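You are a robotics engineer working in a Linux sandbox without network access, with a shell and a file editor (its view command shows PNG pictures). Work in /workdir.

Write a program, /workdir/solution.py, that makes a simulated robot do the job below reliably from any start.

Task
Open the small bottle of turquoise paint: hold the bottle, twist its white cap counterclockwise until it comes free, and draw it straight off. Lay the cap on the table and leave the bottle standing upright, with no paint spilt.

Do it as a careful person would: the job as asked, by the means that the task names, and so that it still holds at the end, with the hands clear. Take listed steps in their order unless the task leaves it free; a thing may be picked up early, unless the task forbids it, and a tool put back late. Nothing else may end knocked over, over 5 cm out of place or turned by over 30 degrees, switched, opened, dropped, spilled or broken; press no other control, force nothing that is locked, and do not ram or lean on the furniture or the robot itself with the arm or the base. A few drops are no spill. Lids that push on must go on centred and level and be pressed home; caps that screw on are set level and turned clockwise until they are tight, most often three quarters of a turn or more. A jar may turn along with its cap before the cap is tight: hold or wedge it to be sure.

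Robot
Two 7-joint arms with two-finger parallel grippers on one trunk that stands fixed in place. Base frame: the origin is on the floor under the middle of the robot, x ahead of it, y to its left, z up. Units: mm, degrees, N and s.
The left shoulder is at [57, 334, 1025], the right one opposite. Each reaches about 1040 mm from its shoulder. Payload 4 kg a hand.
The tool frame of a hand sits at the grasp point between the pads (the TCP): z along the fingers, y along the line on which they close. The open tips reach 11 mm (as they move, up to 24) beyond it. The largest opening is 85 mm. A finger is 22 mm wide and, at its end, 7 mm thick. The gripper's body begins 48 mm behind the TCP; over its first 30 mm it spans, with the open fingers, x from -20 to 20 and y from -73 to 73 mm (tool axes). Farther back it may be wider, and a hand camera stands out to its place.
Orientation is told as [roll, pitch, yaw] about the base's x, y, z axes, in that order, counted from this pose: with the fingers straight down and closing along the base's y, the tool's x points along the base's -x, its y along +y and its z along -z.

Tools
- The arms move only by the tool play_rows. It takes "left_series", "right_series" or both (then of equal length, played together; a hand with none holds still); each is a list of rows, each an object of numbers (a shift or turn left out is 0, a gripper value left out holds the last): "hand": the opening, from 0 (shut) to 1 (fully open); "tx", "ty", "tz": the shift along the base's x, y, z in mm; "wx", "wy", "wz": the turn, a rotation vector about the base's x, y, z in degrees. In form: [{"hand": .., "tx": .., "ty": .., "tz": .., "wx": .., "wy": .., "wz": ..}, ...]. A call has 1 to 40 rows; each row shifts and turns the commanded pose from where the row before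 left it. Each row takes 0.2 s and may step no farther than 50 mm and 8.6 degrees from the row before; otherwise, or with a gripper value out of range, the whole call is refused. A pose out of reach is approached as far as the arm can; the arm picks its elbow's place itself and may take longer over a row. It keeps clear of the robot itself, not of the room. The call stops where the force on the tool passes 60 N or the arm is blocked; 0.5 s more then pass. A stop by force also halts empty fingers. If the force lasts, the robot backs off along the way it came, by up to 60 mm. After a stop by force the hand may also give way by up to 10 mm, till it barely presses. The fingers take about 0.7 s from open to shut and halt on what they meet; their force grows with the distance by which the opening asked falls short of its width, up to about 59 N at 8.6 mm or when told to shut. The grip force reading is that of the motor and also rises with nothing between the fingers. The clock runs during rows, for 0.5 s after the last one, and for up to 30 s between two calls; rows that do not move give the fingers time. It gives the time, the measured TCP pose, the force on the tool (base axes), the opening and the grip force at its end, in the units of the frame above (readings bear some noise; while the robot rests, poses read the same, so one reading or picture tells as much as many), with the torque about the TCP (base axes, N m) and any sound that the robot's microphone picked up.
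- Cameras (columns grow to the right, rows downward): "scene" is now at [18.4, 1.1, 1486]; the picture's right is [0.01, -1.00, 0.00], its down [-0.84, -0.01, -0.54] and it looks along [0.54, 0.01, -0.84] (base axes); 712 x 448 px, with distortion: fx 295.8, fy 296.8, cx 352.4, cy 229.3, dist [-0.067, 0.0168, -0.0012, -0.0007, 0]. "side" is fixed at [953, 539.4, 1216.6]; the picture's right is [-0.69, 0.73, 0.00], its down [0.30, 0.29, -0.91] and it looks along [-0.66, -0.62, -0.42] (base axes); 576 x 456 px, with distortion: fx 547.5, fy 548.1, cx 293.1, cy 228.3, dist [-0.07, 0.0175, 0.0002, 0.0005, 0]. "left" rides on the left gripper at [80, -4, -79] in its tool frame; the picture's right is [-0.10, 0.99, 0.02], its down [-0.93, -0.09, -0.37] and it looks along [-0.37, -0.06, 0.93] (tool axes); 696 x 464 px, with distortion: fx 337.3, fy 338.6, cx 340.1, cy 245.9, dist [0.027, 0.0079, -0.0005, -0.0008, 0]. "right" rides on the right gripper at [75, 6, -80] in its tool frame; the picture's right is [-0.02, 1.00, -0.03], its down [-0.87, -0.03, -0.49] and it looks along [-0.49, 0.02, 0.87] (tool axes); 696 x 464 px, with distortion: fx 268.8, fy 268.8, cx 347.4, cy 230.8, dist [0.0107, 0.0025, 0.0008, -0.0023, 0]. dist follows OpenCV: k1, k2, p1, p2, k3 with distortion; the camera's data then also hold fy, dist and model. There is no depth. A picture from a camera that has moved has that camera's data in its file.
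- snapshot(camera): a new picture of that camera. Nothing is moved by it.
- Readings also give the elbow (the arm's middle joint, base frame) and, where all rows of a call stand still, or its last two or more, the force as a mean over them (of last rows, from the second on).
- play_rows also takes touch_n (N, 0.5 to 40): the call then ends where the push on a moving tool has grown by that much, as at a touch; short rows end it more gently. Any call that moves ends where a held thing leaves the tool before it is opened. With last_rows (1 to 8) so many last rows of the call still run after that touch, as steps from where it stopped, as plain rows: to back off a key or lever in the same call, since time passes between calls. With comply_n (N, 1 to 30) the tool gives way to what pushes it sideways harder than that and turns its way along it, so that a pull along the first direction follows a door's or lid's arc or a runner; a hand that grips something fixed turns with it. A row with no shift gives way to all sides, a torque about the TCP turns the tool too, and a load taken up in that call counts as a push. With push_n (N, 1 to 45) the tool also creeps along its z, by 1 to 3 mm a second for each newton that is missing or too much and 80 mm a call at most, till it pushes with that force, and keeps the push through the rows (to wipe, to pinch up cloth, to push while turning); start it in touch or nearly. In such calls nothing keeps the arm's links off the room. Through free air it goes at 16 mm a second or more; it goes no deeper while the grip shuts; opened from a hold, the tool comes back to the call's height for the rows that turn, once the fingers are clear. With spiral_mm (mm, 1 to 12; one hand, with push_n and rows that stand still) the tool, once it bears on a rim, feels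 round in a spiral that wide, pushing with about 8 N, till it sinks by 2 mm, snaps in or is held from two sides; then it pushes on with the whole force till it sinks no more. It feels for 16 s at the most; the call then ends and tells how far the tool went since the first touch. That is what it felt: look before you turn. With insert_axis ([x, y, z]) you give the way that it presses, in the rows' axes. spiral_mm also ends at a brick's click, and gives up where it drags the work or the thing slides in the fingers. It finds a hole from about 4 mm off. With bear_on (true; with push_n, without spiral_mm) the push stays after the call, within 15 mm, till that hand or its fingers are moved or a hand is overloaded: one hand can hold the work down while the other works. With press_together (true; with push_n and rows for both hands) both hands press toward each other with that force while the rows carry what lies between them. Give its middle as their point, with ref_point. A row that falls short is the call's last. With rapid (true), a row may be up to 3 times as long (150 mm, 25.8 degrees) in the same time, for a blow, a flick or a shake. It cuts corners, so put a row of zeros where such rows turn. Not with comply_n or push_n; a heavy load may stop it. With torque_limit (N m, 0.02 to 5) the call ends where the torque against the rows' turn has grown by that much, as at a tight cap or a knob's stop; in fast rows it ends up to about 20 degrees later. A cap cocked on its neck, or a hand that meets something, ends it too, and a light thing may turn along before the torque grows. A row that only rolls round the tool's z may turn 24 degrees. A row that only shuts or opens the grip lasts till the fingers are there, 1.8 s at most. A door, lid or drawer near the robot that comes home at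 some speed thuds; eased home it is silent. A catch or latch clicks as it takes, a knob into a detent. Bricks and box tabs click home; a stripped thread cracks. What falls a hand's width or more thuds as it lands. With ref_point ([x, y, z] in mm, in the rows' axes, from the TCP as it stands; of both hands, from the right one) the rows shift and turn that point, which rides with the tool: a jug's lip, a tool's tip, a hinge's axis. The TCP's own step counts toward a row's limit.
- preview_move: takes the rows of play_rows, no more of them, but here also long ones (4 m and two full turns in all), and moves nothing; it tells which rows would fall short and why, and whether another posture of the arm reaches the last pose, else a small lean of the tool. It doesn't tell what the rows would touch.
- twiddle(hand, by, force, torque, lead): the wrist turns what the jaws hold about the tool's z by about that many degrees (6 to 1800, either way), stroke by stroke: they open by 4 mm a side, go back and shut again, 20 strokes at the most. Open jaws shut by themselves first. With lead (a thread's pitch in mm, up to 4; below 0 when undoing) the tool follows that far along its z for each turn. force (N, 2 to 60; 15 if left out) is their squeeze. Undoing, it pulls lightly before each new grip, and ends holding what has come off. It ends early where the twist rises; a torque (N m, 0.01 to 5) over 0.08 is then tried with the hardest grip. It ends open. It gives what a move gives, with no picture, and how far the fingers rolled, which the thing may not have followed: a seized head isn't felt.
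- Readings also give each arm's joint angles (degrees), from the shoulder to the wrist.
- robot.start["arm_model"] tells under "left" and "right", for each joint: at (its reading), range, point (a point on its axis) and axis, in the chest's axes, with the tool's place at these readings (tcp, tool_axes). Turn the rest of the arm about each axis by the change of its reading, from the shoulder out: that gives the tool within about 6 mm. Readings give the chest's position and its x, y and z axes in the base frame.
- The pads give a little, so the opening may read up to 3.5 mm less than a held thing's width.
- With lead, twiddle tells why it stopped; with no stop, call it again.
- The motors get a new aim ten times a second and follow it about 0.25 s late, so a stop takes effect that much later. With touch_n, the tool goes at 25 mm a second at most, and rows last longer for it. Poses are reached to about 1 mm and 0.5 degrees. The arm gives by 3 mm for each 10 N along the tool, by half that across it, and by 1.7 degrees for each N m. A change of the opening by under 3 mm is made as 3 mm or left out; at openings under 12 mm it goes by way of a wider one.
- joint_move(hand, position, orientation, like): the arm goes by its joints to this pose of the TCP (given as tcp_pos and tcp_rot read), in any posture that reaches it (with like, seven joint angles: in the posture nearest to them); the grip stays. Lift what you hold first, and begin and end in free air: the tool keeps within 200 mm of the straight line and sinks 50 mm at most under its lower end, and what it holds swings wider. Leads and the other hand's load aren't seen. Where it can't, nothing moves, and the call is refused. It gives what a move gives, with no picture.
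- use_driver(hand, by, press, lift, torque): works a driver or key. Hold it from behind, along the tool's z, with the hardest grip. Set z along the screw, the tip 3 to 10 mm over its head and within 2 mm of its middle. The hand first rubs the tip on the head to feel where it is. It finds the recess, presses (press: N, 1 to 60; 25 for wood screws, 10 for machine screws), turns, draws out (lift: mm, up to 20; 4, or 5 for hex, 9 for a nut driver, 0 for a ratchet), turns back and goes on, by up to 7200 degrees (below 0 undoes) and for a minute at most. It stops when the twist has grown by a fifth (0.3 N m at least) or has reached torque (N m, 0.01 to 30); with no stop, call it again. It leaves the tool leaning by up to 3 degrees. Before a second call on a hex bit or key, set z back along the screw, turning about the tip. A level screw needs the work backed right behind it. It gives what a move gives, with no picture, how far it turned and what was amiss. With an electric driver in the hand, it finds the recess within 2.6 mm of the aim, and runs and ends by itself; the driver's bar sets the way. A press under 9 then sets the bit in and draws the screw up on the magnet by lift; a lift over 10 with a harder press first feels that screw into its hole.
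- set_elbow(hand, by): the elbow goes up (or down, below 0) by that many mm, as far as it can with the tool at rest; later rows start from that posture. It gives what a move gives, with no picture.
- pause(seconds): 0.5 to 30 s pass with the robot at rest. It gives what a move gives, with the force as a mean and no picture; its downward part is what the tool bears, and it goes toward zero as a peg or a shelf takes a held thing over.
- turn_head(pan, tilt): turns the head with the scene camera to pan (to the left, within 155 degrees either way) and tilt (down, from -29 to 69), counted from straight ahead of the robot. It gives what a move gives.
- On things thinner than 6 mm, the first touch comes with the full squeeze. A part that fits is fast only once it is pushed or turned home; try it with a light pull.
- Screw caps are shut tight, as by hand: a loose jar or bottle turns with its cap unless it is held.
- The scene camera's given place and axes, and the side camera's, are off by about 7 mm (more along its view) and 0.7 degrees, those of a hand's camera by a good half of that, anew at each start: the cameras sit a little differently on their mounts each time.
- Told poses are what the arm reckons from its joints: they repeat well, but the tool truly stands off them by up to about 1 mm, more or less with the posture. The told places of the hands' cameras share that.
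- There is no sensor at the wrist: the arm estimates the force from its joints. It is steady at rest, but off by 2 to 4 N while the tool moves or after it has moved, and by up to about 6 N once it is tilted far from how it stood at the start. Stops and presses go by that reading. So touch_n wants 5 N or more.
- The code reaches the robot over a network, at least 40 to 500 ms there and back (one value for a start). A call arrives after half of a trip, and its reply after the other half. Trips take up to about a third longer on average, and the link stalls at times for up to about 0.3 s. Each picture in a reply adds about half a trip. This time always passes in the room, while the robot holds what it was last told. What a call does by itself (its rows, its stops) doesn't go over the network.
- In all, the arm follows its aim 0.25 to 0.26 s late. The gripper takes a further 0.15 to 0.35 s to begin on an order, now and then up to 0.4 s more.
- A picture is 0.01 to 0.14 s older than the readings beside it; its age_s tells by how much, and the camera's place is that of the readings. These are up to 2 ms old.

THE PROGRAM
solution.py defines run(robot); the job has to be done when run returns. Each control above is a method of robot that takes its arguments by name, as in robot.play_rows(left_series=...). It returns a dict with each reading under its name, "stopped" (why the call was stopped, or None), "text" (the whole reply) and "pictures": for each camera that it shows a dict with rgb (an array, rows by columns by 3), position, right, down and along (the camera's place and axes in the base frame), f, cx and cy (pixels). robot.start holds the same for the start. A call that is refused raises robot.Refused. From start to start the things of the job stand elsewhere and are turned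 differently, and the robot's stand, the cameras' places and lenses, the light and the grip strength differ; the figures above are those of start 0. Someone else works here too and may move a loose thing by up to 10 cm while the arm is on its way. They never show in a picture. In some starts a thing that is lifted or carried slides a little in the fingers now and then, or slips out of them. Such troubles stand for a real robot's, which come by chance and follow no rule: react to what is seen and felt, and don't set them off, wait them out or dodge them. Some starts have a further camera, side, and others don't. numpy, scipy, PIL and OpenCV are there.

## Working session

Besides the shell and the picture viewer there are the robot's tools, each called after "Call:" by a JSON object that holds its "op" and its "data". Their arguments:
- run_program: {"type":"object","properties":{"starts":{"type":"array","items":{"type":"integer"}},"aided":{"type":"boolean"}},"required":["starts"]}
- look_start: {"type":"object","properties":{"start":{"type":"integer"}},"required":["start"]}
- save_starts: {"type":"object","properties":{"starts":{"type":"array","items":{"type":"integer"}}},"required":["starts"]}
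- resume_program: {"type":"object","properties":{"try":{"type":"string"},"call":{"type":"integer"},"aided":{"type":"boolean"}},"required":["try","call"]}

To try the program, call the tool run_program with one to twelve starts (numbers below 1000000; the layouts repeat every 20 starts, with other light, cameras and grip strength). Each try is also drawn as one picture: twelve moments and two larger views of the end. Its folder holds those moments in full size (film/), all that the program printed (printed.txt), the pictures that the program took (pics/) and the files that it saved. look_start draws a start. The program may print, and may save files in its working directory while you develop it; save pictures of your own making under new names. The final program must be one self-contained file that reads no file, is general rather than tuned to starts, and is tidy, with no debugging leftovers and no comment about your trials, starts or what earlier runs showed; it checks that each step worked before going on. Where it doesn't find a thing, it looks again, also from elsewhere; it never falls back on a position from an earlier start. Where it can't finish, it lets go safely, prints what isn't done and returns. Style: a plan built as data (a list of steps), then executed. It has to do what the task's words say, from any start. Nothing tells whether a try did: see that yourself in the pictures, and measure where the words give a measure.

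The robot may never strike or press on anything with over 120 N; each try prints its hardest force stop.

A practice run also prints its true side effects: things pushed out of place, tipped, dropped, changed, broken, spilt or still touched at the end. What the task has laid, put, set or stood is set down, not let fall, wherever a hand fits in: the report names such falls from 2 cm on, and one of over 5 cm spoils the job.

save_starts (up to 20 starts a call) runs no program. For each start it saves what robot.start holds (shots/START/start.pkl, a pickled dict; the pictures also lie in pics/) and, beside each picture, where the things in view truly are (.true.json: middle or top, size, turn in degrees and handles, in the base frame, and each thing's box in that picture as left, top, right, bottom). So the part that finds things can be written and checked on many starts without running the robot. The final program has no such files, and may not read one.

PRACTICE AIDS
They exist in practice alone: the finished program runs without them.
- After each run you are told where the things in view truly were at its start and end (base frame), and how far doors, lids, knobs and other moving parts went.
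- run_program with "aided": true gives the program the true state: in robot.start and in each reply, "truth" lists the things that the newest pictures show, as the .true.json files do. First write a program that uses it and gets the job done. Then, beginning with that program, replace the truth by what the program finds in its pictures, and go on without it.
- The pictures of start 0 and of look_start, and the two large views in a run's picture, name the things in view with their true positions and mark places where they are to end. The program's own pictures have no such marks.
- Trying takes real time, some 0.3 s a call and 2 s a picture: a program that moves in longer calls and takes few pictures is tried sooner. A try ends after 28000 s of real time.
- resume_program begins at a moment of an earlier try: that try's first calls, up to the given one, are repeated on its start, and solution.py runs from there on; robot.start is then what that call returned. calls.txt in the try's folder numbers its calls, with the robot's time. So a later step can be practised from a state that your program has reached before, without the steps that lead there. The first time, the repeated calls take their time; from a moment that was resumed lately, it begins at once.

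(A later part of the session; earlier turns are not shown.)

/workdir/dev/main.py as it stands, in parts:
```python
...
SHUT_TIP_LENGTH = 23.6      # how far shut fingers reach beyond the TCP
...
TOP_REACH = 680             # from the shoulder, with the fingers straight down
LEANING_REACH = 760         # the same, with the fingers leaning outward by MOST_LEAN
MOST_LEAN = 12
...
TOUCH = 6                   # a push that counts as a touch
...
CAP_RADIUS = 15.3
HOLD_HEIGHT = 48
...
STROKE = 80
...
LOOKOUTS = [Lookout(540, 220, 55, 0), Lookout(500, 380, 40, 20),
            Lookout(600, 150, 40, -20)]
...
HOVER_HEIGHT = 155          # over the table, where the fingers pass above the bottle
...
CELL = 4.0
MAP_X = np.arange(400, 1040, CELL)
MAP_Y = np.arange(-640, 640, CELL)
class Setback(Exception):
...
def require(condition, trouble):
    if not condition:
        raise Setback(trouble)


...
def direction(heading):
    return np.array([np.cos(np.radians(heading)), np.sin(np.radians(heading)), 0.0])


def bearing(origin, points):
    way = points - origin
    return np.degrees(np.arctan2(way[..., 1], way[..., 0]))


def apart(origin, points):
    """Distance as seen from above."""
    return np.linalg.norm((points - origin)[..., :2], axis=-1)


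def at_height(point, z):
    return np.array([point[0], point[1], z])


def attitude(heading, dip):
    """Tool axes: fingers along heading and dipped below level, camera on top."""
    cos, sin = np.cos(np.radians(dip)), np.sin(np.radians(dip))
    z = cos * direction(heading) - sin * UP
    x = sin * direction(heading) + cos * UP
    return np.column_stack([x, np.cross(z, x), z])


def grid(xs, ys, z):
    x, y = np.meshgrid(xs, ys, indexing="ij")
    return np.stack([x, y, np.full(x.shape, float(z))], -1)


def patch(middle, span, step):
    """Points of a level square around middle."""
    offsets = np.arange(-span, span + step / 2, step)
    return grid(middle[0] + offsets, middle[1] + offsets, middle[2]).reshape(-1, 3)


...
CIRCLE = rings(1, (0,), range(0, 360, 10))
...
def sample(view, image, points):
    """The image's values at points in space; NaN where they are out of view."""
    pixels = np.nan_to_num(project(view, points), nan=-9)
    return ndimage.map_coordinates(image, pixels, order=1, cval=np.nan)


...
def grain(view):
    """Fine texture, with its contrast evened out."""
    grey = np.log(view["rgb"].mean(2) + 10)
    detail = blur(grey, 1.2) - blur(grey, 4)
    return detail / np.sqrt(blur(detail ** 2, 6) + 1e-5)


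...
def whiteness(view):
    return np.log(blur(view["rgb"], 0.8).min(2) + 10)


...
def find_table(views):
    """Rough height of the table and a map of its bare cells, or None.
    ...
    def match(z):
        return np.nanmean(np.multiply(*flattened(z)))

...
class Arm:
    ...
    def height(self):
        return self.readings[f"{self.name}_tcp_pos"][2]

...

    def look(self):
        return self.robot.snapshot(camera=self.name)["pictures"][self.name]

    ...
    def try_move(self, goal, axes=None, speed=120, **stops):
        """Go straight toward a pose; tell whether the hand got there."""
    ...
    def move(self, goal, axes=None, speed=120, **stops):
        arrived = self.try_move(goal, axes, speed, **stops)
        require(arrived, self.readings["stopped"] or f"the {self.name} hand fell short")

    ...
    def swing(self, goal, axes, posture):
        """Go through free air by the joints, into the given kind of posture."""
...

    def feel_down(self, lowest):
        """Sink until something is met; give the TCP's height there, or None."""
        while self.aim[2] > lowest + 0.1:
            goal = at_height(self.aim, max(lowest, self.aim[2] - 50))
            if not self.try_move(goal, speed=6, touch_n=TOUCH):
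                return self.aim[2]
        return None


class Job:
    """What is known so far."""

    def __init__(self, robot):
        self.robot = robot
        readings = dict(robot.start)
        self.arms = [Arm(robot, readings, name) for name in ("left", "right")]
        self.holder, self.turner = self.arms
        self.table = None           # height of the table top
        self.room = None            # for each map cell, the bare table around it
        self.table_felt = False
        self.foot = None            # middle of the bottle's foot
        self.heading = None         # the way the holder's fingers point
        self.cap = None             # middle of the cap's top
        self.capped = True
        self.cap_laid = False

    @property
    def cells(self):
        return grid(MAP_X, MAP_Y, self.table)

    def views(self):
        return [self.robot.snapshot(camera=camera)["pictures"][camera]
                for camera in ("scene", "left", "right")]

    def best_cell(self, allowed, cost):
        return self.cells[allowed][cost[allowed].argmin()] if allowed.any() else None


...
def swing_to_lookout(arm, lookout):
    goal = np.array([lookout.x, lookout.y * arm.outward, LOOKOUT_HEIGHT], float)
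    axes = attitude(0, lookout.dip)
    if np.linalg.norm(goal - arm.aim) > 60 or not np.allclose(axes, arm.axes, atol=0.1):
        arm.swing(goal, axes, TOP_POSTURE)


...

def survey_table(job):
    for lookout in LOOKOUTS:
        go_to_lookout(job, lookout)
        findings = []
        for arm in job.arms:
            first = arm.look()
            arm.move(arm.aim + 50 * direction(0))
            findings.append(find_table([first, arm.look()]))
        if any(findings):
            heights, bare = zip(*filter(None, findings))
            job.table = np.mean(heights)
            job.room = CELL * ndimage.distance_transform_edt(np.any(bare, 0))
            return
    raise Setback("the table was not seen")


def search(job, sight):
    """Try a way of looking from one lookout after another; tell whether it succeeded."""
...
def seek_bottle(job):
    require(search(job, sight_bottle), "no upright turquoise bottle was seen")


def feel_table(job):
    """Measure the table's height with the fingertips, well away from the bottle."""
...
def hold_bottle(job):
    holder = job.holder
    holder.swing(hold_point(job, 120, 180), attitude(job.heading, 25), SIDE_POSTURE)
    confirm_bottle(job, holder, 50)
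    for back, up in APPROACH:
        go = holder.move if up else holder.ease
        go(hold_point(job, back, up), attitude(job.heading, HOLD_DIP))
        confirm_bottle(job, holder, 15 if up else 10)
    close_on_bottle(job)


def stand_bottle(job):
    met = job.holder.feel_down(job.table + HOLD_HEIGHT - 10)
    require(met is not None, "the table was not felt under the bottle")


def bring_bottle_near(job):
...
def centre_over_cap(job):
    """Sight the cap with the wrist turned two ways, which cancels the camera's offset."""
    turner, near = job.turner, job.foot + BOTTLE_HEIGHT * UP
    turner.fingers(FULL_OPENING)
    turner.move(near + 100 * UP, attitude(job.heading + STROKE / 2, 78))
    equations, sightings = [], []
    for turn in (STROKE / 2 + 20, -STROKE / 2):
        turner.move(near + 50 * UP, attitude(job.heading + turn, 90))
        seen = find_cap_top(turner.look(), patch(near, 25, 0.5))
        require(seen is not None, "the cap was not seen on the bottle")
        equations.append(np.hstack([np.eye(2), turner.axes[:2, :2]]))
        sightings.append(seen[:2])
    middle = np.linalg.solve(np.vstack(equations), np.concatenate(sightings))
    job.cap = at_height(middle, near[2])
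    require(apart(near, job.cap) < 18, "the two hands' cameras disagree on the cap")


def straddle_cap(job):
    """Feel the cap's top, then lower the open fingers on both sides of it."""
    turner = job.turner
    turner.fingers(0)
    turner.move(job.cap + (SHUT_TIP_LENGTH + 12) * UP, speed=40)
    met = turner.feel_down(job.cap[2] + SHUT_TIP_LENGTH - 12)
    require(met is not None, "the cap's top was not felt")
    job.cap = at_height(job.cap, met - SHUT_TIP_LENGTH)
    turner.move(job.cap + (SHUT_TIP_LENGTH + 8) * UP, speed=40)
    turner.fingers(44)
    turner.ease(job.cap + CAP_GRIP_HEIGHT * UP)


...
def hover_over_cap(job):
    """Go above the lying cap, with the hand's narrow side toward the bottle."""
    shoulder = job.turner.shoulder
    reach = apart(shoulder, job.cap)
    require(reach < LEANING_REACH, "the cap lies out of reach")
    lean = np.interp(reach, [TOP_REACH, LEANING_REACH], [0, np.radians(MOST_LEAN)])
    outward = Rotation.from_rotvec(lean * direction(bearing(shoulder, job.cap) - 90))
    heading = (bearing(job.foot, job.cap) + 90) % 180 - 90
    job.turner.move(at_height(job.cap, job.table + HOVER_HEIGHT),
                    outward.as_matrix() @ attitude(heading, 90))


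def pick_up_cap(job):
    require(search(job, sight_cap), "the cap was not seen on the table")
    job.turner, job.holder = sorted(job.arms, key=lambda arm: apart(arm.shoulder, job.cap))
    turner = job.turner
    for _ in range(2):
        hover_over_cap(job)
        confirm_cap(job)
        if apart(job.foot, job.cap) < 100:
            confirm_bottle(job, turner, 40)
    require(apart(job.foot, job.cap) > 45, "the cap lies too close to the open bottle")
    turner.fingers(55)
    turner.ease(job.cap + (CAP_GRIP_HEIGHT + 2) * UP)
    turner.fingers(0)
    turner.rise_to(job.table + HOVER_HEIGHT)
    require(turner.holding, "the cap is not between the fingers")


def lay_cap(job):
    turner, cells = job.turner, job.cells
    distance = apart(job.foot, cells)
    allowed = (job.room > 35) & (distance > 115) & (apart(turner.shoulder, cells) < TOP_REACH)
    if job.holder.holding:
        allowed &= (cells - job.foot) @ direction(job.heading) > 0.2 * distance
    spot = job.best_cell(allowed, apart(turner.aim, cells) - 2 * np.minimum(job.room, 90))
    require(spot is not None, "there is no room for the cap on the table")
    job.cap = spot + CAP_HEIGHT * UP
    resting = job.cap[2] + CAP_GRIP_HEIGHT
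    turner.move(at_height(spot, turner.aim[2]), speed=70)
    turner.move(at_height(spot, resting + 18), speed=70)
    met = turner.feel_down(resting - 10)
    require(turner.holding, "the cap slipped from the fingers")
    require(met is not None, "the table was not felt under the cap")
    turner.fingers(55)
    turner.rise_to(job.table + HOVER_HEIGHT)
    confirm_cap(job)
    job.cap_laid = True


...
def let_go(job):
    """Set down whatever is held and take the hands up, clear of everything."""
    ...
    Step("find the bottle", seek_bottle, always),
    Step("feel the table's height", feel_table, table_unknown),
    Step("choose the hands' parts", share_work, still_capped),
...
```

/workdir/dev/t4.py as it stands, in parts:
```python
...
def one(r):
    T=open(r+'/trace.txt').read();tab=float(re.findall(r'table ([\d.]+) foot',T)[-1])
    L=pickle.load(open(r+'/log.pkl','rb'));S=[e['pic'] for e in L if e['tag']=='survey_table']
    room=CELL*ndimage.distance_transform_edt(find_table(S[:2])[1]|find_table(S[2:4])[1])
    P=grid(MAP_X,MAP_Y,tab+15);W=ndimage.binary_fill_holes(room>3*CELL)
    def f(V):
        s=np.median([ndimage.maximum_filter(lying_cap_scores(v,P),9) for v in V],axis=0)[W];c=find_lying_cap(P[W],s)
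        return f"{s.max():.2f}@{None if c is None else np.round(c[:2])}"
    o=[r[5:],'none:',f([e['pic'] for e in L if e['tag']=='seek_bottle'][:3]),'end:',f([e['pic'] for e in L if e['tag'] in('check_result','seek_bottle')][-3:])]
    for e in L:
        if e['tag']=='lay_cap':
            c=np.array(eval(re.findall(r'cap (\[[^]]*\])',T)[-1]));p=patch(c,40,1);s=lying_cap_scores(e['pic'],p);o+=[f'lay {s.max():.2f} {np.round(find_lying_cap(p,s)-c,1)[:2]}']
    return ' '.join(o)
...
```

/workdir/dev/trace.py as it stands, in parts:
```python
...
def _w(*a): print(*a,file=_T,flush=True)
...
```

View /workdir/dev/m.png

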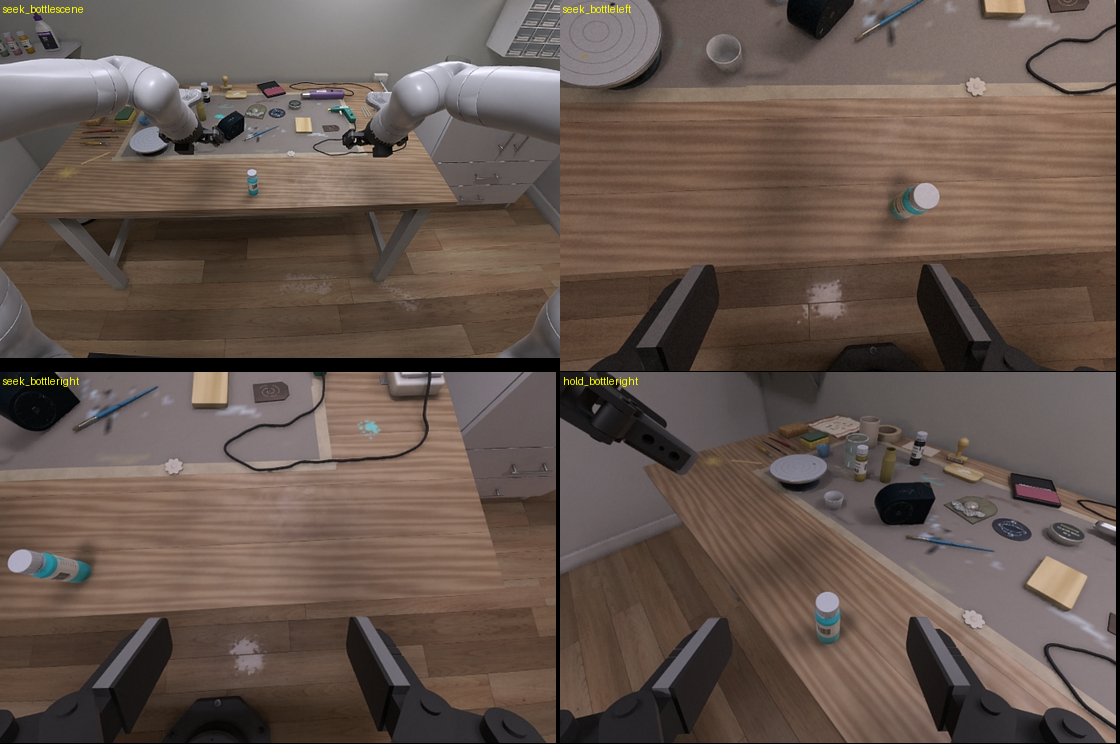

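```bash
cd /workdir && grep -A8 "== feel_table" runs/012_start1200/trace.txt | cut -c1-260; python3 - <<'E'
import glob,re
o=[]
for r in sorted(glob.glob('runs/0*_start*/trace.txt')):
    T=open(r).read()
    m=re.search(r'table ([\d.]+) foot[^\n]*\n== feel_table\n(.*?)-> table ([\d.]+)',T,re.S)
    if m:
        L=m[2].split('\n');F=[float(re.search(r'F \[.*?, .*?, (.*?)\]',l)[1]) for l in L[2:4]]
        o.append(f"{float(m[1])-float(m[3]):+.1f}({F[0]:.0f}>{F[1]:.0f})")
print(*o)
E
grep -h "stopped" runs/0{07,08,09,10,11,12}*/trace.txt | grep -v "\[0, 0, \(7\|-[0-9]*\), 0\]" | cut -c1-250 | head
```

```text
== feel_table
13 play_ l [0, 0, 0, 0] 24.7 [590.3, 219.9, 1049.9] oz 1050.3 F [1.0, 0.3, -1.8] Tz -0.29 gap 0.0 57.7 [31, 12, 17, 104, 10, 32, -22]  
14 play_ l [34, 76, -127, 0] 26.7 [624.3, 296.4, 923.2] oz 1050.2 F [0.6, 0.5, 2.0] Tz -0.06 gap 0.0 57.7 [9, 40, 10, 71, -7, 69, 2]  
15 play_ l [0, 0, -101, 0] 28.3 [624.5, 296.6, 822.0] oz 1050.4 F [2.0, -1.7, -0.9] Tz 0.02 gap 0.0 58.0 [8, 47, 9, 78, -8, 55, 3]  
16 play_ l [0, 0, -50, 0] 29.9 [624.4, 296.6, 818.3] oz 1050.3 F [-1.3, 1.4, 1.7] Tz 0.04 gap 0.0 57.4 [8, 47, 9, 79, -8, 55, 3] stopped in row 5 (left hand): TOUCH 
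17 play_ l [0, 0, 105, 0] 32.0 [623.9, 296.1, 923.8] oz 1050.4 F [-0.5, 1.0, -0.9] Tz -0.04 gap 0.0 57.4 [8, 40, 10, 71, -7, 69, 1]  
18 play_ l [-34, -77, 127, 0] 34.0 [590.4, 220.0, 1050.4] oz 1050.3 F [-0.5, -1.2, -2.3] Tz 0.05 gap 0.0 57.3 [30, 12, 16, 104, 10, 32, -23]  
19 play_ l [0, 0, 0, 0] 36.0 [590.5, 219.7, 1050.1] oz 1050.3 F [-0.3, -1.3, -2.1] Tz 0.07 gap 85.3 0.1 [30, 12, 16, 104, 10, 32, -23]  
   -> table 794.7 foot [667.4, 97.1, 794.7] cap None heading None
+2.8(-0>0) -0.9(2>4) -0.3(2>3) +2.0(0>1) +2.4(-1>1) -3.0(-1>0) -2.3(-0>0) -0.5(2>4) -1.5(2>1) -0.8(1>1) +2.6(2>3) -7.8(1>0) -1.3(2>4) +2.0(2>2) -6.9(-1>-0) -1.5(-0>1) -6.7(1>2) +3.3(0>-0) -9.0(1>1) +4.6(-1>0) +3.1(1>3) -0.8(1>2) +0.9(0>1) -7.3(1>4) +1.4(-3>-0) +2.5(1>2) +3.5(0>2) +9.4(-1>1) -11.0(-1>-2) +2.9(1>2) +2.7(-1>2) +4.1(0>0) +1.6(-0>-0) +0.6(1>2) -0.5(0>2) +9.3(0>2) -7.1(0>1) -1.1(-1>2) +1.7(-0>-2) -1.2(1>2) -5.0(-1>-0) +0.3(3>2) +0.5(1>2) -1.0(-2>-1) +2.6(0>1) -0.6(2>0) -0.6(-1>2) -4.2(0>1) +2.9(1>2) -1.0(-3>-0) -26.7(-1>2) -10.5(1>4) +6.3(0>2) +3.1(1>4) -1.0(0>3) +0.4(2>4) +8.9(1>1) +1.7(-1>-2) -3.1(2>2) -0.9(0>3) +1.7(0>1) +0.4(-1>0)
```

```bash
cd /workdir && python3 - <<'E'
s=open('dev/main.py').read()
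def rep(a,b,n=1):
    global s
    assert s.count(a)==n,(a,s.count(a))
    s=s.replace(a,b)
a=s.index('    def feel_down');b=s.index('class Job')
s=s[:a]+'''    def feel_down(self, lowest):
        """Sink until something is met; give the TCP's height there, or None.

        The force reading can mimic a touch, so it takes two stops at one height.
        """
        start, axes, last_stop = self.aim, self.axes, np.inf
        while self.aim[2] > lowest + 0.1:
            goal = at_height(start, max(lowest, self.aim[2] - 50))
            if not self.try_move(goal, axes, speed=6, touch_n=TOUCH):
                if last_stop - self.height < 1.5:
                    return self.height
                last_stop = self.height
        return None


'''+s[b:]
rep('feel_down(job.table + HOLD_HEIGHT - 10)','feel_down(job.table + HOLD_HEIGHT - 20)')
rep('feel_down(job.cap[2] + SHUT_TIP_LENGTH - 12)','feel_down(job.cap[2] + SHUT_TIP_LENGTH - 15)')
rep('feel_down(resting - 10)','feel_down(resting - 15)')
rep('''feel_table, table_unknown),''','''feel_table, still_capped),''')
open('dev/main.py','w').write(s)
E
cat dev/main.py dev/trace.py > solution.py
```

```text
(no output)
```

Call:
{"op": "run_program", "data": {"starts": [1200,2001,3002,4003,5004,6005,7006,8007,9008,10009]}}

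```text
start 1200: the program ran to its end; ended at 164 s after 89 calls; force stops 0; side effects: none; picture: runs/013_start1200/film.png
truly, at the start (base frame, mm): turquoise paint bottle middle [668.0, 99.0, 812.0], turned 176.0 degrees; turquoise paint bottle cap middle [668.0, 99.0, 856.0], turned 176.0 degrees; white mixing cup middle [900.0, 367.0, 781.0], turned -91.0 degrees; cream rosette middle [873.0, -37.0, 767.0], turned -107.0 degrees; turntable plate middle [905.0, 535.0, 807.0], turned to 0.0 degrees (shut 0.0, open 360.0)
truly, at the end (base frame, mm): turquoise paint bottle middle [668.0, 101.0, 812.0], turned 178.0 degrees; turquoise paint bottle cap middle [688.0, 212.0, 772.0], turned 140.0 degrees; white mixing cup middle [900.0, 367.0, 781.0], turned -91.0 degrees; cream rosette middle [873.0, -37.0, 767.0], turned -107.0 degrees; black timer case middle [985.0, 219.0, 810.0], turned -126.0 degrees; small blue brush middle [1006.0, 91.0, 768.0], turned 127.0 degrees; upturned cap of gold paint middle [1033.0, 292.0, 774.0], turned -110.0 degrees; turntable plate middle [905.0, 535.0, 807.0], turned to 0.0 degrees (shut 0.0, open 360.0); turntable stand middle [905.0, 535.0, 782.0], turned -59.0 degrees; gold paint bottle cap middle [1054.0, 427.0, 857.0], turned -100.0 degrees; gold paint bottle middle [1054.0, 427.0, 813.0], turned -100.0 degrees
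truly, parts that move: turntable plate turns from 0 (shut) to 360 (open) degrees: 0 at the start, 0 to 0 on the way, 0 at the end
Done: the bottle stands open and its cap lies on the table.

start 2001: the program ran to its end; ended at 172 s after 92 calls; force stops 0; side effects: none; picture: runs/013_start2001/film.png
truly, at the start (base frame, mm): turquoise paint bottle middle [801.0, 246.0, 803.0], turned 122.0 degrees; turquoise paint bottle cap middle [801.0, 246.0, 847.0], turned 122.0 degrees; cream rosette middle [854.0, 24.0, 758.0], turned -37.0 degrees
truly, at the end (base frame, mm): turquoise paint bottle middle [711.0, 256.0, 803.0], turned 117.0 degrees; turquoise paint bottle cap middle [711.0, 371.0, 762.0], turned 79.0 degrees; black timer case middle [953.0, 294.0, 802.0], turned -126.0 degrees; small blue brush middle [897.0, 154.0, 759.0], turned 102.0 degrees; cream rosette middle [854.0, 24.0, 758.0], turned -37.0 degrees; white mixing cup middle [970.0, 506.0, 771.0], turned -84.0 degrees; turntable plate middle [897.0, 642.0, 797.0], turned to -0.0 degrees (shut 0.0, open 360.0); upturned cap of gold paint middle [1025.0, 394.0, 764.0], turned -94.0 degrees; gold paint bottle cap middle [1046.0, 456.0, 847.0], turned -68.0 degrees; turntable stand middle [897.0, 642.0, 772.0], turned -141.0 degrees; gold paint bottle middle [1046.0, 456.0, 803.0], turned -68.0 degrees; winged plaque middle [1114.0, 242.0, 763.0], turned -90.0 degrees; rinse jar middle [1080.0, 587.0, 800.0], turned -121.0 degrees
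truly, parts that move: turntable plate turns from 0 (shut) to 360 (open) degrees: -0 at the start, -0 to -0 on the way, -0 at the end
Done: the bottle stands open and its cap lies on the table.

start 3002: the program ran to its end; ended at 166 s after 88 calls; force stops 0; side effects: none; picture: runs/013_start3002/film.png
truly, at the start (base frame, mm): turquoise paint bottle middle [587.0, -18.0, 805.0], turned 47.0 degrees; turquoise paint bottle cap middle [587.0, -18.0, 849.0], turned 47.0 degrees
truly, at the end (base frame, mm): turquoise paint bottle middle [590.0, -19.0, 805.0], turned 48.0 degrees; turquoise paint bottle cap middle [695.0, -91.0, 764.0], turned 8.0 degrees; cream rosette middle [900.0, -119.0, 760.0], turned -49.0 degrees; small blue brush middle [953.0, 15.0, 761.0], turned 49.0 degrees; square-cornered wood block middle [1016.0, -135.0, 763.0], turned 0.0 degrees; glue gun cord middle [902.0, -364.0, 765.0]; black timer case middle [941.0, 182.0, 799.0], turned -127.0 degrees; powdered wood tag middle [1001.0, -261.0, 759.0], turned -84.0 degrees
Done: the bottle stands open and its cap lies on the table.

start 4003: the program ran to its end; ended at 173 s after 86 calls; force stops 0; side effects: none; picture: runs/013_start4003/film.png
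truly, at the start (base frame, mm): turquoise paint bottle middle [681.0, 81.0, 810.0], turned 53.0 degrees; turquoise paint bottle cap middle [681.0, 81.0, 854.0], turned 53.0 degrees
truly, at the end (base frame, mm): turquoise paint bottle middle [681.0, 82.0, 810.0], turned 53.0 degrees; turquoise paint bottle cap middle [712.0, 196.0, 770.0], turned 13.0 degrees; white mixing cup middle [917.0, 381.0, 779.0], turned -133.0 degrees; black timer case middle [1001.0, 202.0, 811.0], turned -129.0 degrees; small blue brush middle [922.0, 19.0, 767.0], turned 36.0 degrees; cream rosette middle [941.0, -52.0, 766.0], turned -97.0 degrees; upturned cap of gold paint middle [993.0, 350.0, 772.0], turned -59.0 degrees; turntable plate middle [953.0, 497.0, 805.0], turned to 0.0 degrees (shut 0.0, open 360.0); turntable stand middle [953.0, 497.0, 780.0], turned -136.0 degrees; gold paint bottle cap middle [1063.0, 449.0, 855.0], turned -70.0 degrees; winged plaque middle [1129.0, 125.0, 770.0], turned -49.0 degrees; gold paint bottle middle [1063.0, 449.0, 811.0], turned -70.0 degrees
truly, parts that move: turntable plate turns from 0 (shut) to 360 (open) degrees: 0 at the start, 0 to 0 on the way, 0 at the end
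Done: the bottle stands open and its cap lies on the table.

start 5004: the program ran to its end; ended at 177 s after 93 calls; force stops 0; side effects: none; picture: runs/013_start5004/film.png
truly, at the start (base frame, mm): turquoise paint bottle middle [781.0, 88.0, 803.0], turned 23.0 degrees; turquoise paint bottle cap middle [781.0, 88.0, 847.0], turned 23.0 degrees; cream rosette middle [846.0, -125.0, 758.0], turned -65.0 degrees
truly, at the end (base frame, mm): turquoise paint bottle middle [688.0, 133.0, 803.0], turned 24.0 degrees; turquoise paint bottle cap middle [728.0, 235.0, 763.0], turned -16.0 degrees; black timer case middle [994.0, 184.0, 798.0], turned -132.0 degrees; upturned cap of gold paint middle [991.0, 298.0, 765.0], turned -42.0 degrees; small blue brush middle [900.0, -8.0, 759.0], turned 114.0 degrees; cream rosette middle [846.0, -125.0, 758.0], turned -65.0 degrees; white mixing cup middle [992.0, 372.0, 772.0], turned -113.0 degrees; turntable plate middle [979.0, 491.0, 798.0], turned to 0.0 degrees (shut 0.0, open 360.0); turntable stand middle [979.0, 491.0, 772.0], turned -57.0 degrees; gold paint bottle cap middle [1129.0, 406.0, 847.0], turned -139.0 degrees; winged plaque middle [1129.0, 96.0, 763.0], turned -70.0 degrees
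truly, parts that move: turntable plate turns from 0 (shut) to 360 (open) degrees: 0 at the start, 0 to 0 on the way, 0 at the end
Done: the bottle stands open and its cap lies on the table.

start 6005: the program ran to its end; ended at 181 s after 93 calls; force stops 0; side effects: none; picture: runs/013_start6005/film.png
truly, at the start (base frame, mm): turquoise paint bottle middle [834.0, 121.0, 804.0], turned -124.0 degrees; turquoise paint bottle cap middle [834.0, 121.0, 848.0], turned -124.0 degrees
truly, at the end (base frame, mm): turquoise paint bottle middle [698.0, 159.0, 804.0], turned -127.0 degrees; turquoise paint bottle cap middle [731.0, 266.0, 764.0], turned -159.0 degrees; small blue brush middle [928.0, 156.0, 760.0], turned 110.0 degrees; black timer case middle [994.0, 277.0, 800.0], turned -126.0 degrees; white mixing cup middle [916.0, 452.0, 773.0], turned -86.0 degrees; cream rosette middle [889.0, -41.0, 759.0], turned -74.0 degrees; upturned cap of gold paint middle [1046.0, 432.0, 766.0], turned -55.0 degrees; turntable plate middle [928.0, 583.0, 799.0], turned to 0.0 degrees (shut 0.0, open 360.0); turntable stand middle [928.0, 583.0, 773.0], turned -30.0 degrees; winged plaque middle [1135.0, 229.0, 764.0], turned -28.0 degrees
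truly, parts that move: turntable plate turns from 0 (shut) to 360 (open) degrees: 0 at the start, 0 to 0 on the way, 0 at the end
Done: the bottle stands open and its cap lies on the table.

start 7006: the program ran to its end; ended at 167 s after 86 calls; force stops 0; side effects: none; picture: runs/013_start7006/film.png
truly, at the start (base frame, mm): turquoise paint bottle middle [679.0, 170.0, 804.0], turned 3.0 degrees; turquoise paint bottle cap middle [679.0, 170.0, 848.0], turned 3.0 degrees
truly, at the end (base frame, mm): turquoise paint bottle middle [679.0, 172.0, 804.0], turned 5.0 degrees; turquoise paint bottle cap middle [733.0, 271.0, 764.0], turned -35.0 degrees; white mixing cup middle [974.0, 306.0, 773.0], turned -119.0 degrees; black timer case middle [1020.0, 124.0, 805.0], turned -131.0 degrees; turntable plate middle [1030.0, 444.0, 799.0], turned to 0.0 degrees (shut 0.0, open 360.0); upturned cap of gold paint middle [1067.0, 264.0, 766.0], turned -84.0 degrees; small blue brush middle [938.0, -42.0, 761.0], turned 24.0 degrees; gold paint bottle cap middle [1099.0, 321.0, 849.0], turned -25.0 degrees; turntable stand middle [1030.0, 444.0, 774.0], turned -133.0 degrees; gold paint bottle middle [1099.0, 321.0, 805.0], turned -25.0 degrees; cream rosette middle [917.0, -183.0, 760.0], turned -86.0 degrees
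truly, parts that move: turntable plate turns from 0 (shut) to 360 (open) degrees: 0 at the start, 0 to 0 on the way, 0 at the end
Done: the bottle stands open and its cap lies on the table.

start 8007: the program ran to its end; ended at 164 s after 88 calls; force stops 0; side effects: none; picture: runs/013_start8007/film.png
truly, at the start (base frame, mm): turquoise paint bottle middle [677.0, 86.0, 803.0], turned 97.0 degrees; turquoise paint bottle cap middle [677.0, 86.0, 847.0], turned 97.0 degrees
truly, at the end (base frame, mm): turquoise paint bottle middle [678.0, 88.0, 803.0], turned 96.0 degrees; turquoise paint bottle cap middle [689.0, 200.0, 762.0], turned 57.0 degrees; black timer case middle [962.0, 248.0, 801.0], turned -128.0 degrees; cream rosette middle [886.0, -65.0, 758.0], turned -122.0 degrees; white mixing cup middle [938.0, 381.0, 771.0], turned -132.0 degrees; small blue brush middle [947.0, 47.0, 759.0], turned 18.0 degrees; glue gun cord middle [895.0, -310.0, 763.0]; winged plaque middle [1107.0, 188.0, 763.0], turned -30.0 degrees; square-cornered wood block middle [1033.0, -71.0, 761.0], turned -1.0 degrees; gold paint bottle cap middle [1032.0, 483.0, 847.0], turned -41.0 degrees
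Done: the bottle stands open and its cap lies on the table.

start 9008: the program ran to its end; ended at 184 s after 95 calls; force stops 0; side effects: none; picture: runs/013_start9008/film.png
truly, at the start (base frame, mm): turquoise paint bottle middle [759.0, 162.0, 813.0], turned 141.0 degrees; turquoise paint bottle cap middle [759.0, 162.0, 857.0], turned 141.0 degrees
truly, at the end (base frame, mm): turquoise paint bottle middle [697.0, 193.0, 813.0], turned 148.0 degrees; turquoise paint bottle cap middle [696.0, 307.0, 772.0], turned 108.0 degrees; black timer case middle [958.0, 257.0, 810.0], turned -125.0 degrees; small blue brush middle [890.0, 39.0, 769.0], turned 45.0 degrees; white mixing cup middle [919.0, 475.0, 782.0], turned -111.0 degrees; cream rosette middle [944.0, 7.0, 768.0], turned -106.0 degrees; upturned cap of gold paint middle [1035.0, 380.0, 775.0], turned -71.0 degrees; turntable plate middle [906.0, 621.0, 808.0], turned to 0.0 degrees (shut 0.0, open 360.0); turntable stand middle [906.0, 621.0, 782.0], turned -104.0 degrees; rinse jar middle [1046.0, 549.0, 810.0], turned -74.0 degrees; winged plaque middle [1112.0, 207.0, 773.0], turned -32.0 degrees
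truly, parts that move: turntable plate turns from 0 (shut) to 360 (open) degrees: 0 at the start, 0 to 0 on the way, 0 at the end
Done: the bottle stands open and its cap lies on the table.

start 10009: the program ran to its end; ended at 183 s after 97 calls; force stops 0; side effects: none; picture: runs/013_start10009/film.png
truly, at the start (base frame, mm): turquoise paint bottle middle [774.0, -2.0, 805.0], turned 55.0 degrees; turquoise paint bottle cap middle [774.0, -2.0, 849.0], turned 55.0 degrees
truly, at the end (base frame, mm): turquoise paint bottle middle [662.0, -65.0, 805.0], turned 56.0 degrees; turquoise paint bottle cap middle [711.0, -163.0, 764.0], turned 15.0 degrees; cream rosette middle [872.0, -177.0, 760.0], turned -91.0 degrees; small blue brush middle [959.0, -152.0, 761.0], turned 90.0 degrees; black timer case middle [1027.0, 47.0, 804.0], turned -136.0 degrees; square-cornered wood block middle [1056.0, -278.0, 763.0], turned -8.0 degrees; glue gun cord middle [925.0, -481.0, 765.0]; powdered wood tag middle [1022.0, -401.0, 759.0], turned -92.0 degrees
Done: the bottle stands open and its cap lies on the table.
```

```bash
cd /workdir && cat > dev/t5.py <<'E'
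import glob,re,sys,numpy as np
G=sys.argv[1:]
runs=sorted(r for g in G for r in glob.glob(g))
for r in runs:
    step='';o=[];prev=None
    for l in open(r+'/trace.txt'):
        if l.startswith('=='): step=l[3:8]
        m=re.match(r'\d+ play_ (\w) \[-?\d, -?\d, -\d+, -?\d\] [\d.]+ \[.*?, .*?, ([\d.]+)\].*F \[.*?, .*?, (.*?)\].*TOUCH',l)
        if m:
            z=float(m[2])
            if prev is None: o.append(f'{step}:')
            else: o[-1]+=f'{prev-z:.1f},'
            prev=z
        else: prev=None
    print(r[9:],*o)
E
python3 dev/t5.py 'runs/013*'
cat > dev/t6.py <<'E'
import glob,re,sys,numpy as np
S={}
for r in sorted(glob.glob('runs/01[0-9]*')):
    if '012_start1200' in r: continue
    step='';k=0
    for l in open(r+'/trace.txt'):
        if l.startswith('=='): step=l[3:].strip();k=0
        m=re.match(r'\s+find_bottle \[([\d.]+)',l)
        if m and step in('hold_bottle','bring_bottle_near') and '011' not in r: S.setdefault((step,k),[]).append((float(m[1]),r[5:]));k+=1
        m=re.search(r'gap \S+ \S+ (\[.*?\])',l)
        if m: S.setdefault('J',[]).append(eval(m[1]))
J=np.array(S.pop('J'));print(J.min(0),J.max(0))
for k,v in S.items(): print(k,sorted(v)[:3])
E
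python3 dev/t6.py; grep -A14 "== bring" runs/013_start9008/trace.txt | cut -c1-150
```

```text
start10009 feel_:0.0, bring:0.0, strad:0.0, unscr:0.0, unscr:0.0, unscr:0.2, lay_c:0.1, relea:-0.3,
start1200 feel_:25.8,0.0, strad:0.0, unscr:0.0, unscr:0.0, unscr:0.0, lay_c:0.0, relea:0.0,
start2001 feel_:0.0, bring:0.0, strad:0.0, lay_c:0.1, relea:0.0,
start3002 feel_:0.0, strad:0.0, unscr:0.0, unscr:0.4, unscr:0.1, lay_c:0.0, relea:0.0,
start4003 feel_:0.0, strad:0.0, unscr:0.0, unscr:0.0, lay_c:0.2, relea:0.2,
start5004 feel_:0.0, bring:-0.1, strad:0.0, unscr:0.0, lay_c:0.0, relea:0.0,
start6005 feel_:0.0, bring:0.0, strad:0.0, unscr:0.0, lay_c:0.0, relea:0.0,
start7006 feel_:0.0, strad:0.0, unscr:0.0, unscr:0.0, lay_c:0.1, relea:0.0,
start8007 feel_:0.0, strad:0.0, unscr:0.0, unscr:0.0, unscr:0.0, lay_c:0.1, relea:0.0,
start9008 feel_:0.0, bring:0.0, strad:0.0, unscr:0.0, unscr:0.0, lay_c:0.0, relea:0.0,
[ -33  -10  -58    2  -28  -89 -144] [ 72  82  53 135  54 113  81]
('hold_bottle', 0) [(0.61, '013_start8007'), (0.61, '013_start9008'), (0.68, '010_start66')]
('hold_bottle', 1) [(0.93, '010_start66'), (0.95, '010_start67'), (0.95, '012_start789005')]
('hold_bottle', 2) [(0.92, '010_start67'), (0.94, '010_start66'), (0.95, '012_start789005')]
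('hold_bottle', 3) [(0.9, '013_start8007'), (0.91, '010_start67'), (0.93, '010_start66')]
('hold_bottle', 4) [(0.59, '013_start8007'), (0.67, '010_start66'), (0.7, '010_start83')]
('bring_bottle_near', 0) [(0.66, '013_start9008'), (0.74, '012_start12345'), (0.76, '010_start81')]
== bring_bottle_near
33 play_ r [0, 0, 12, 0] 63.0 [757.7, 166.8, 825.4] oz 1049.6 F [1.7, 0.0, 1.7] Tz 0.05 gap 33.1 38.9 [22, 73, -16, 78, 16, -45, 7]  
34 play_ r [-58, 23, 0, 0] 65.3 [699.9, 190.3, 825.0] oz 1049.6 F [2.9, 0.6, 1.8] Tz 0.29 gap 33.1 38.8 [27, 71, -16, 86, 8, -52, 12]  
35 play_ r [0, 0, -32, 0] 69.1 [700.4, 190.3, 813.0] oz 1049.7 F [0.9, 0.6, 2.8] Tz 0.04 gap 33.1 38.8 [27, 72, -16, 85, 9, -53, 12] stopped in row 15
36 play_ r [0, -2, -21, 0] 71.2 [700.3, 189.8, 813.0] oz 1049.7 F [0.5, -0.2, 3.6] Tz 0.01 gap 33.1 38.9 [27, 72, -16, 85, 9, -53, 12] stopped in row 
37 play_ r [0, 0, 0, 0] 72.8 [700.3, 189.8, 813.0] oz 1049.7 F [0.6, -0.2, 2.6] Tz 0.05 gap 60.1 0.1 [27, 72, -16, 85, 9, -53, 12]  
38 snap right []
      find_bottle [0.66, [698.2, 192.2, 764.4]]
39 play_ r [-4, 0, -1, 0] 74.0 [696.0, 190.5, 812.5] oz 1049.7 F [0.5, 0.0, 3.0] Tz 0.19 gap 60.1 0.2 [28, 72, -16, 86, 8, -53, 12]  
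40 play_ r [0, 0, 0, 0] 75.6 [696.0, 190.4, 812.0] oz 1049.7 F [0.4, 0.3, 2.9] Tz 0.0 gap 49.9 0.0 [28, 72, -16, 86, 8, -54, 12]  
41 play_ r [0, 0, 0, 0] 77.5 [696.1, 190.3, 812.3] oz 1049.7 F [0.7, 0.0, 3.2] Tz -0.16 gap 32.8 38.7 [28, 72, -16, 86, 8, -53, 12]  
   -> table 764.4 foot [698.2, 192.2, 764.4] cap None heading 42.8
== centre_over_cap
42 play_ l [0, 0, 0, 0] 78.8 [590.2, 220.4, 1049.7] oz 812.3 F [0.5, 0.9, 0.7] Tz 0.13 gap 85.0 0.2 [30, 12, 16, 104, 11, 32, -23]  
43 play_ l [108, -28, -86, 82] 81.7 [697.8, 193.5, 963.6] oz 812.3 F [0.7, -0.2, 0.7] Tz 0.13 gap 85.0 0.1 [25, 56, 28, 34, -11, 93, -92]  
```

```bash
cd /workdir && cat > dev/t7.py <<'E'
import pickle,glob,re,sys,numpy as np
sys.path.insert(0,'dev');from main import *
import main
import warnings;warnings.simplefilter('ignore')
from multiprocessing import Pool
from PIL import Image,ImageDraw
def one(r):
    T=open(r+'/trace.txt').read()
    L=pickle.load(open(r+'/log.pkl','rb'));S=[e['pic'] for e in L if e['tag']=='survey_table']
    F=[find_table(S[:2]),find_table(S[2:4])]
    ms=[]
    for f,V in zip(F,(S[:2],S[2:4])):
        ms.append(round(float(np.nanmean(np.multiply(*[sample(v,grain(v),grid(MAP_X,MAP_Y,f[0])) for v in V]))),2) if f else 0)
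    bare=np.any([f[1] for f in F if f],0)
    room=main.room_map(bare) if hasattr(main,'room_map') else CELL*ndimage.distance_transform_edt(bare)
    C=grid(MAP_X,MAP_Y,0);a=[int(((room>45)&(apart(np.array([57,334*s,0]),C)<660)).sum()) for s in(1,-1)]
    sc=[]
    m=re.search(r'== straddle.*?cap (\[[^]]*\])',T,re.S)
    for e in L:
        if e['tag']=='centre_over_cap' and m and len(sc)<2:
            v=e['pic'];p=patch(np.array(eval(m[1])),12,.5);w=whiteness(v)
            i,o=(sample(v,w,p[:,None]+(CAP_RADIUS+q)*CIRCLE) for q in(-1.8,1.8));sc.append(round(float(np.clip(np.nan_to_num(i-o)/.35,-1,1).mean(1).max()),2))
    return r[5:],a,ms,sc,room
with Pool(4) as p: R=p.map(one,sorted(glob.glob('runs/00[789]*')+glob.glob('runs/01[1-9]*')))
print('match',sorted((min(r[2]),r[0]) for r in R)[:4]);print('captop',sorted((min(r[3]),r[0]) for r in R if r[3])[:4])
R.sort(key=lambda r:r[1][0]);print([(r[0],r[1]) for r in R[:8]],R[len(R)//2][1])
M=Image.new('RGB',(320*4,160*2))
for k,r in enumerate(R[:7]+[x for x in R if '9008' in x[0]]):
    i=Image.fromarray((np.stack([r[4]>0,r[4]>35,r[4]>45],-1)*200).astype('u1')[::-1,::-1]);ImageDraw.Draw(i).text((3,3),r[0],fill='white');M.paste(i,((k%4)*320,(k//4)*160))
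M.save('dev/m.png')
E
python3 dev/t7.py; grep -E "gap \S+ \S+ \[-?[0-9]+, -?[0-9]+, -?[0-9]+, 1?[0-9]," runs/01*/trace.txt | cut -c1-130 | head -5
```

```text
match [(0.44, '008_start45'), (0.45, '011_start101'), (0.46, '013_start4003'), (0.46, '013_start6005')]
captop [(0.86, '012_start56789'), (0.89, '007_start28'), (0.89, '008_start49'), (0.89, '009_start69')]
[('011_start89', [388, 2371]), ('012_start56789', [392, 2119]), ('013_start10009', [415, 2331]), ('009_start69', [430, 2409]), ('008_start49', [439, 2300]), ('009_start66', [620, 1928]), ('011_start86', [680, 1735]), ('012_start23446', [699, 1695])] [2247, 1424]
runs/010_start67/trace.txt:33 play_ l [90, -136, -95, 88] 70.4 [680.4, 84.6, 954.4] oz 803.1 F [0.6, 3.4, -1.8] Tz 0.1 gap 85.1 0.
runs/010_start83/trace.txt:33 play_ l [95, -138, -87, 88] 73.4 [683.4, 82.4, 961.5] oz 811.6 F [-2.1, 0.9, -1.7] Tz -0.01 gap 85.1
runs/012_start34567/trace.txt:33 play_ l [88, -132, -95, 88] 62.6 [678.0, 88.5, 955.5] oz 803.8 F [-0.1, 2.7, 1.2] Tz -0.16 gap 85
runs/012_start7783/trace.txt:33 play_ l [90, -135, -87, 87] 62.4 [680.2, 84.1, 962.6] oz 811.8 F [-0.3, 1.0, 0.3] Tz -0.09 gap 85.
runs/013_start4003/trace.txt:34 play_ l [94, -136, -88, 87] 71.8 [683.2, 84.2, 961.3] oz 810.0 F [-0.5, 0.2, 0.6] Tz -0.15 gap 85.
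```

View /workdir/dev/m.png

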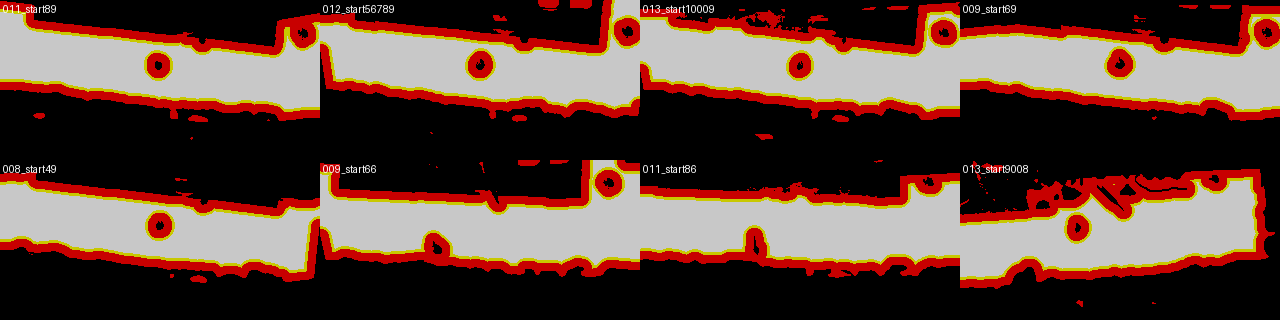

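```bash
cd /workdir && python3 - <<'E'
s=open('dev/main.py').read()
def rep(a,b,n=1):
    global s
    assert s.count(a)==n,(a,s.count(a))
    s=s.replace(a,b)
rep('''    def look(self):''','''    def from_above(self, point, heading, lean):
        """Tool axes: fingers down, but leaning away from the shoulder for more reach."""
        axis = direction(bearing(self.shoulder, point) - 90)
        turn = Rotation.from_rotvec(lean * axis, degrees=True)
        return turn.as_matrix() @ attitude(heading, 90)

    def look(self):''')
a=s.index('    shoulder = job.turner.shoulder');b=s.index('def pick_up_cap')
s=s[:a]+'''    turner, reach = job.turner, apart(job.turner.shoulder, job.cap)
    require(reach < LEANING_REACH, "the cap lies out of reach")
    lean = np.interp(reach, [TOP_REACH, LEANING_REACH], [0, MOST_LEAN])
    heading = (bearing(job.foot, job.cap) + 90) % 180 - 90
    turner.move(at_height(job.cap, job.table + HOVER_HEIGHT),
                turner.from_above(job.cap, heading, lean))


'''+s[b:]
rep('attitude(job.heading + STROKE / 2, 78))','turner.from_above(near, job.heading + STROKE / 2, MOST_LEAN))')
rep('''def survey_table(job):''','''def make_way(arm, place):
    """Take an idle hand out to its own side, away from where the other will work."""
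    home = LOOKOUTS[0]
    swing_to_lookout(arm, home._replace(y=max(home.y, arm.outward * place[1] + 240)))


def survey_table(job):''')
rep('''    holder = job.holder
    holder.swing(''','''    holder = job.holder
    make_way(job.turner, job.foot)
    holder.swing(''')
rep('''    turner = job.turner
    for _ in range(2):''','''    turner = job.turner
    make_way(job.holder, job.cap)
    for _ in range(2):''')
open('dev/main.py','w').write(s)
E
cat > dev/reloc.py <<'E'

# ---- DEV: first put the bottle somewhere extreme
_real=_run
_TG={(668,99):(620,320),(801,246):(600,420),(587,-18):(600,-250),(681,81):(830,-80),(781,88):(640,60),(834,121):(850,310),(679,169):(870,230),(759,162):(560,170),(774,-2):(780,-220),(677,86):(830,380)}
def _run(robot):
    global work_spot
    job=Job(robot);survey_table(job);seek_bottle(job);feel_table(job)
    t=np.array(_TG[min(_TG,key=lambda k:np.hypot(*(job.foot[:2]-k))+(0 if k[0] not in(677,681) else 2*abs(job.table-(755 if k[0]==677 else 762.5))))]+(0,),float)
    spot=job.best_cell(job.room>25,apart(t,job.cells));print('RELOCATE',spot)
    job.holder,job.turner=sorted(job.arms,key=lambda a:abs(apart(a.shoulder,spot)-800)+abs(apart(a.shoulder,job.foot)-800)+1000*(apart(a.shoulder,spot)>970))
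    job.heading=bearing(job.holder.shoulder,(spot+job.foot)/2)-job.holder.outward*10
    h=job.holder
    global make_way
    mw=make_way;make_way=lambda a,p:mw(a,max((p,spot),key=lambda q:q[1]*a.outward));hold_bottle(job);make_way=mw
    ws=work_spot;work_spot=lambda *a:spot;bring_bottle_near(job);work_spot=ws
    let_go(job);robot.start=h.readings;_w('#### REAL');_real(robot)
E
cat dev/main.py dev/trace.py dev/reloc.py > solution.py
```

```text
(no output)
```

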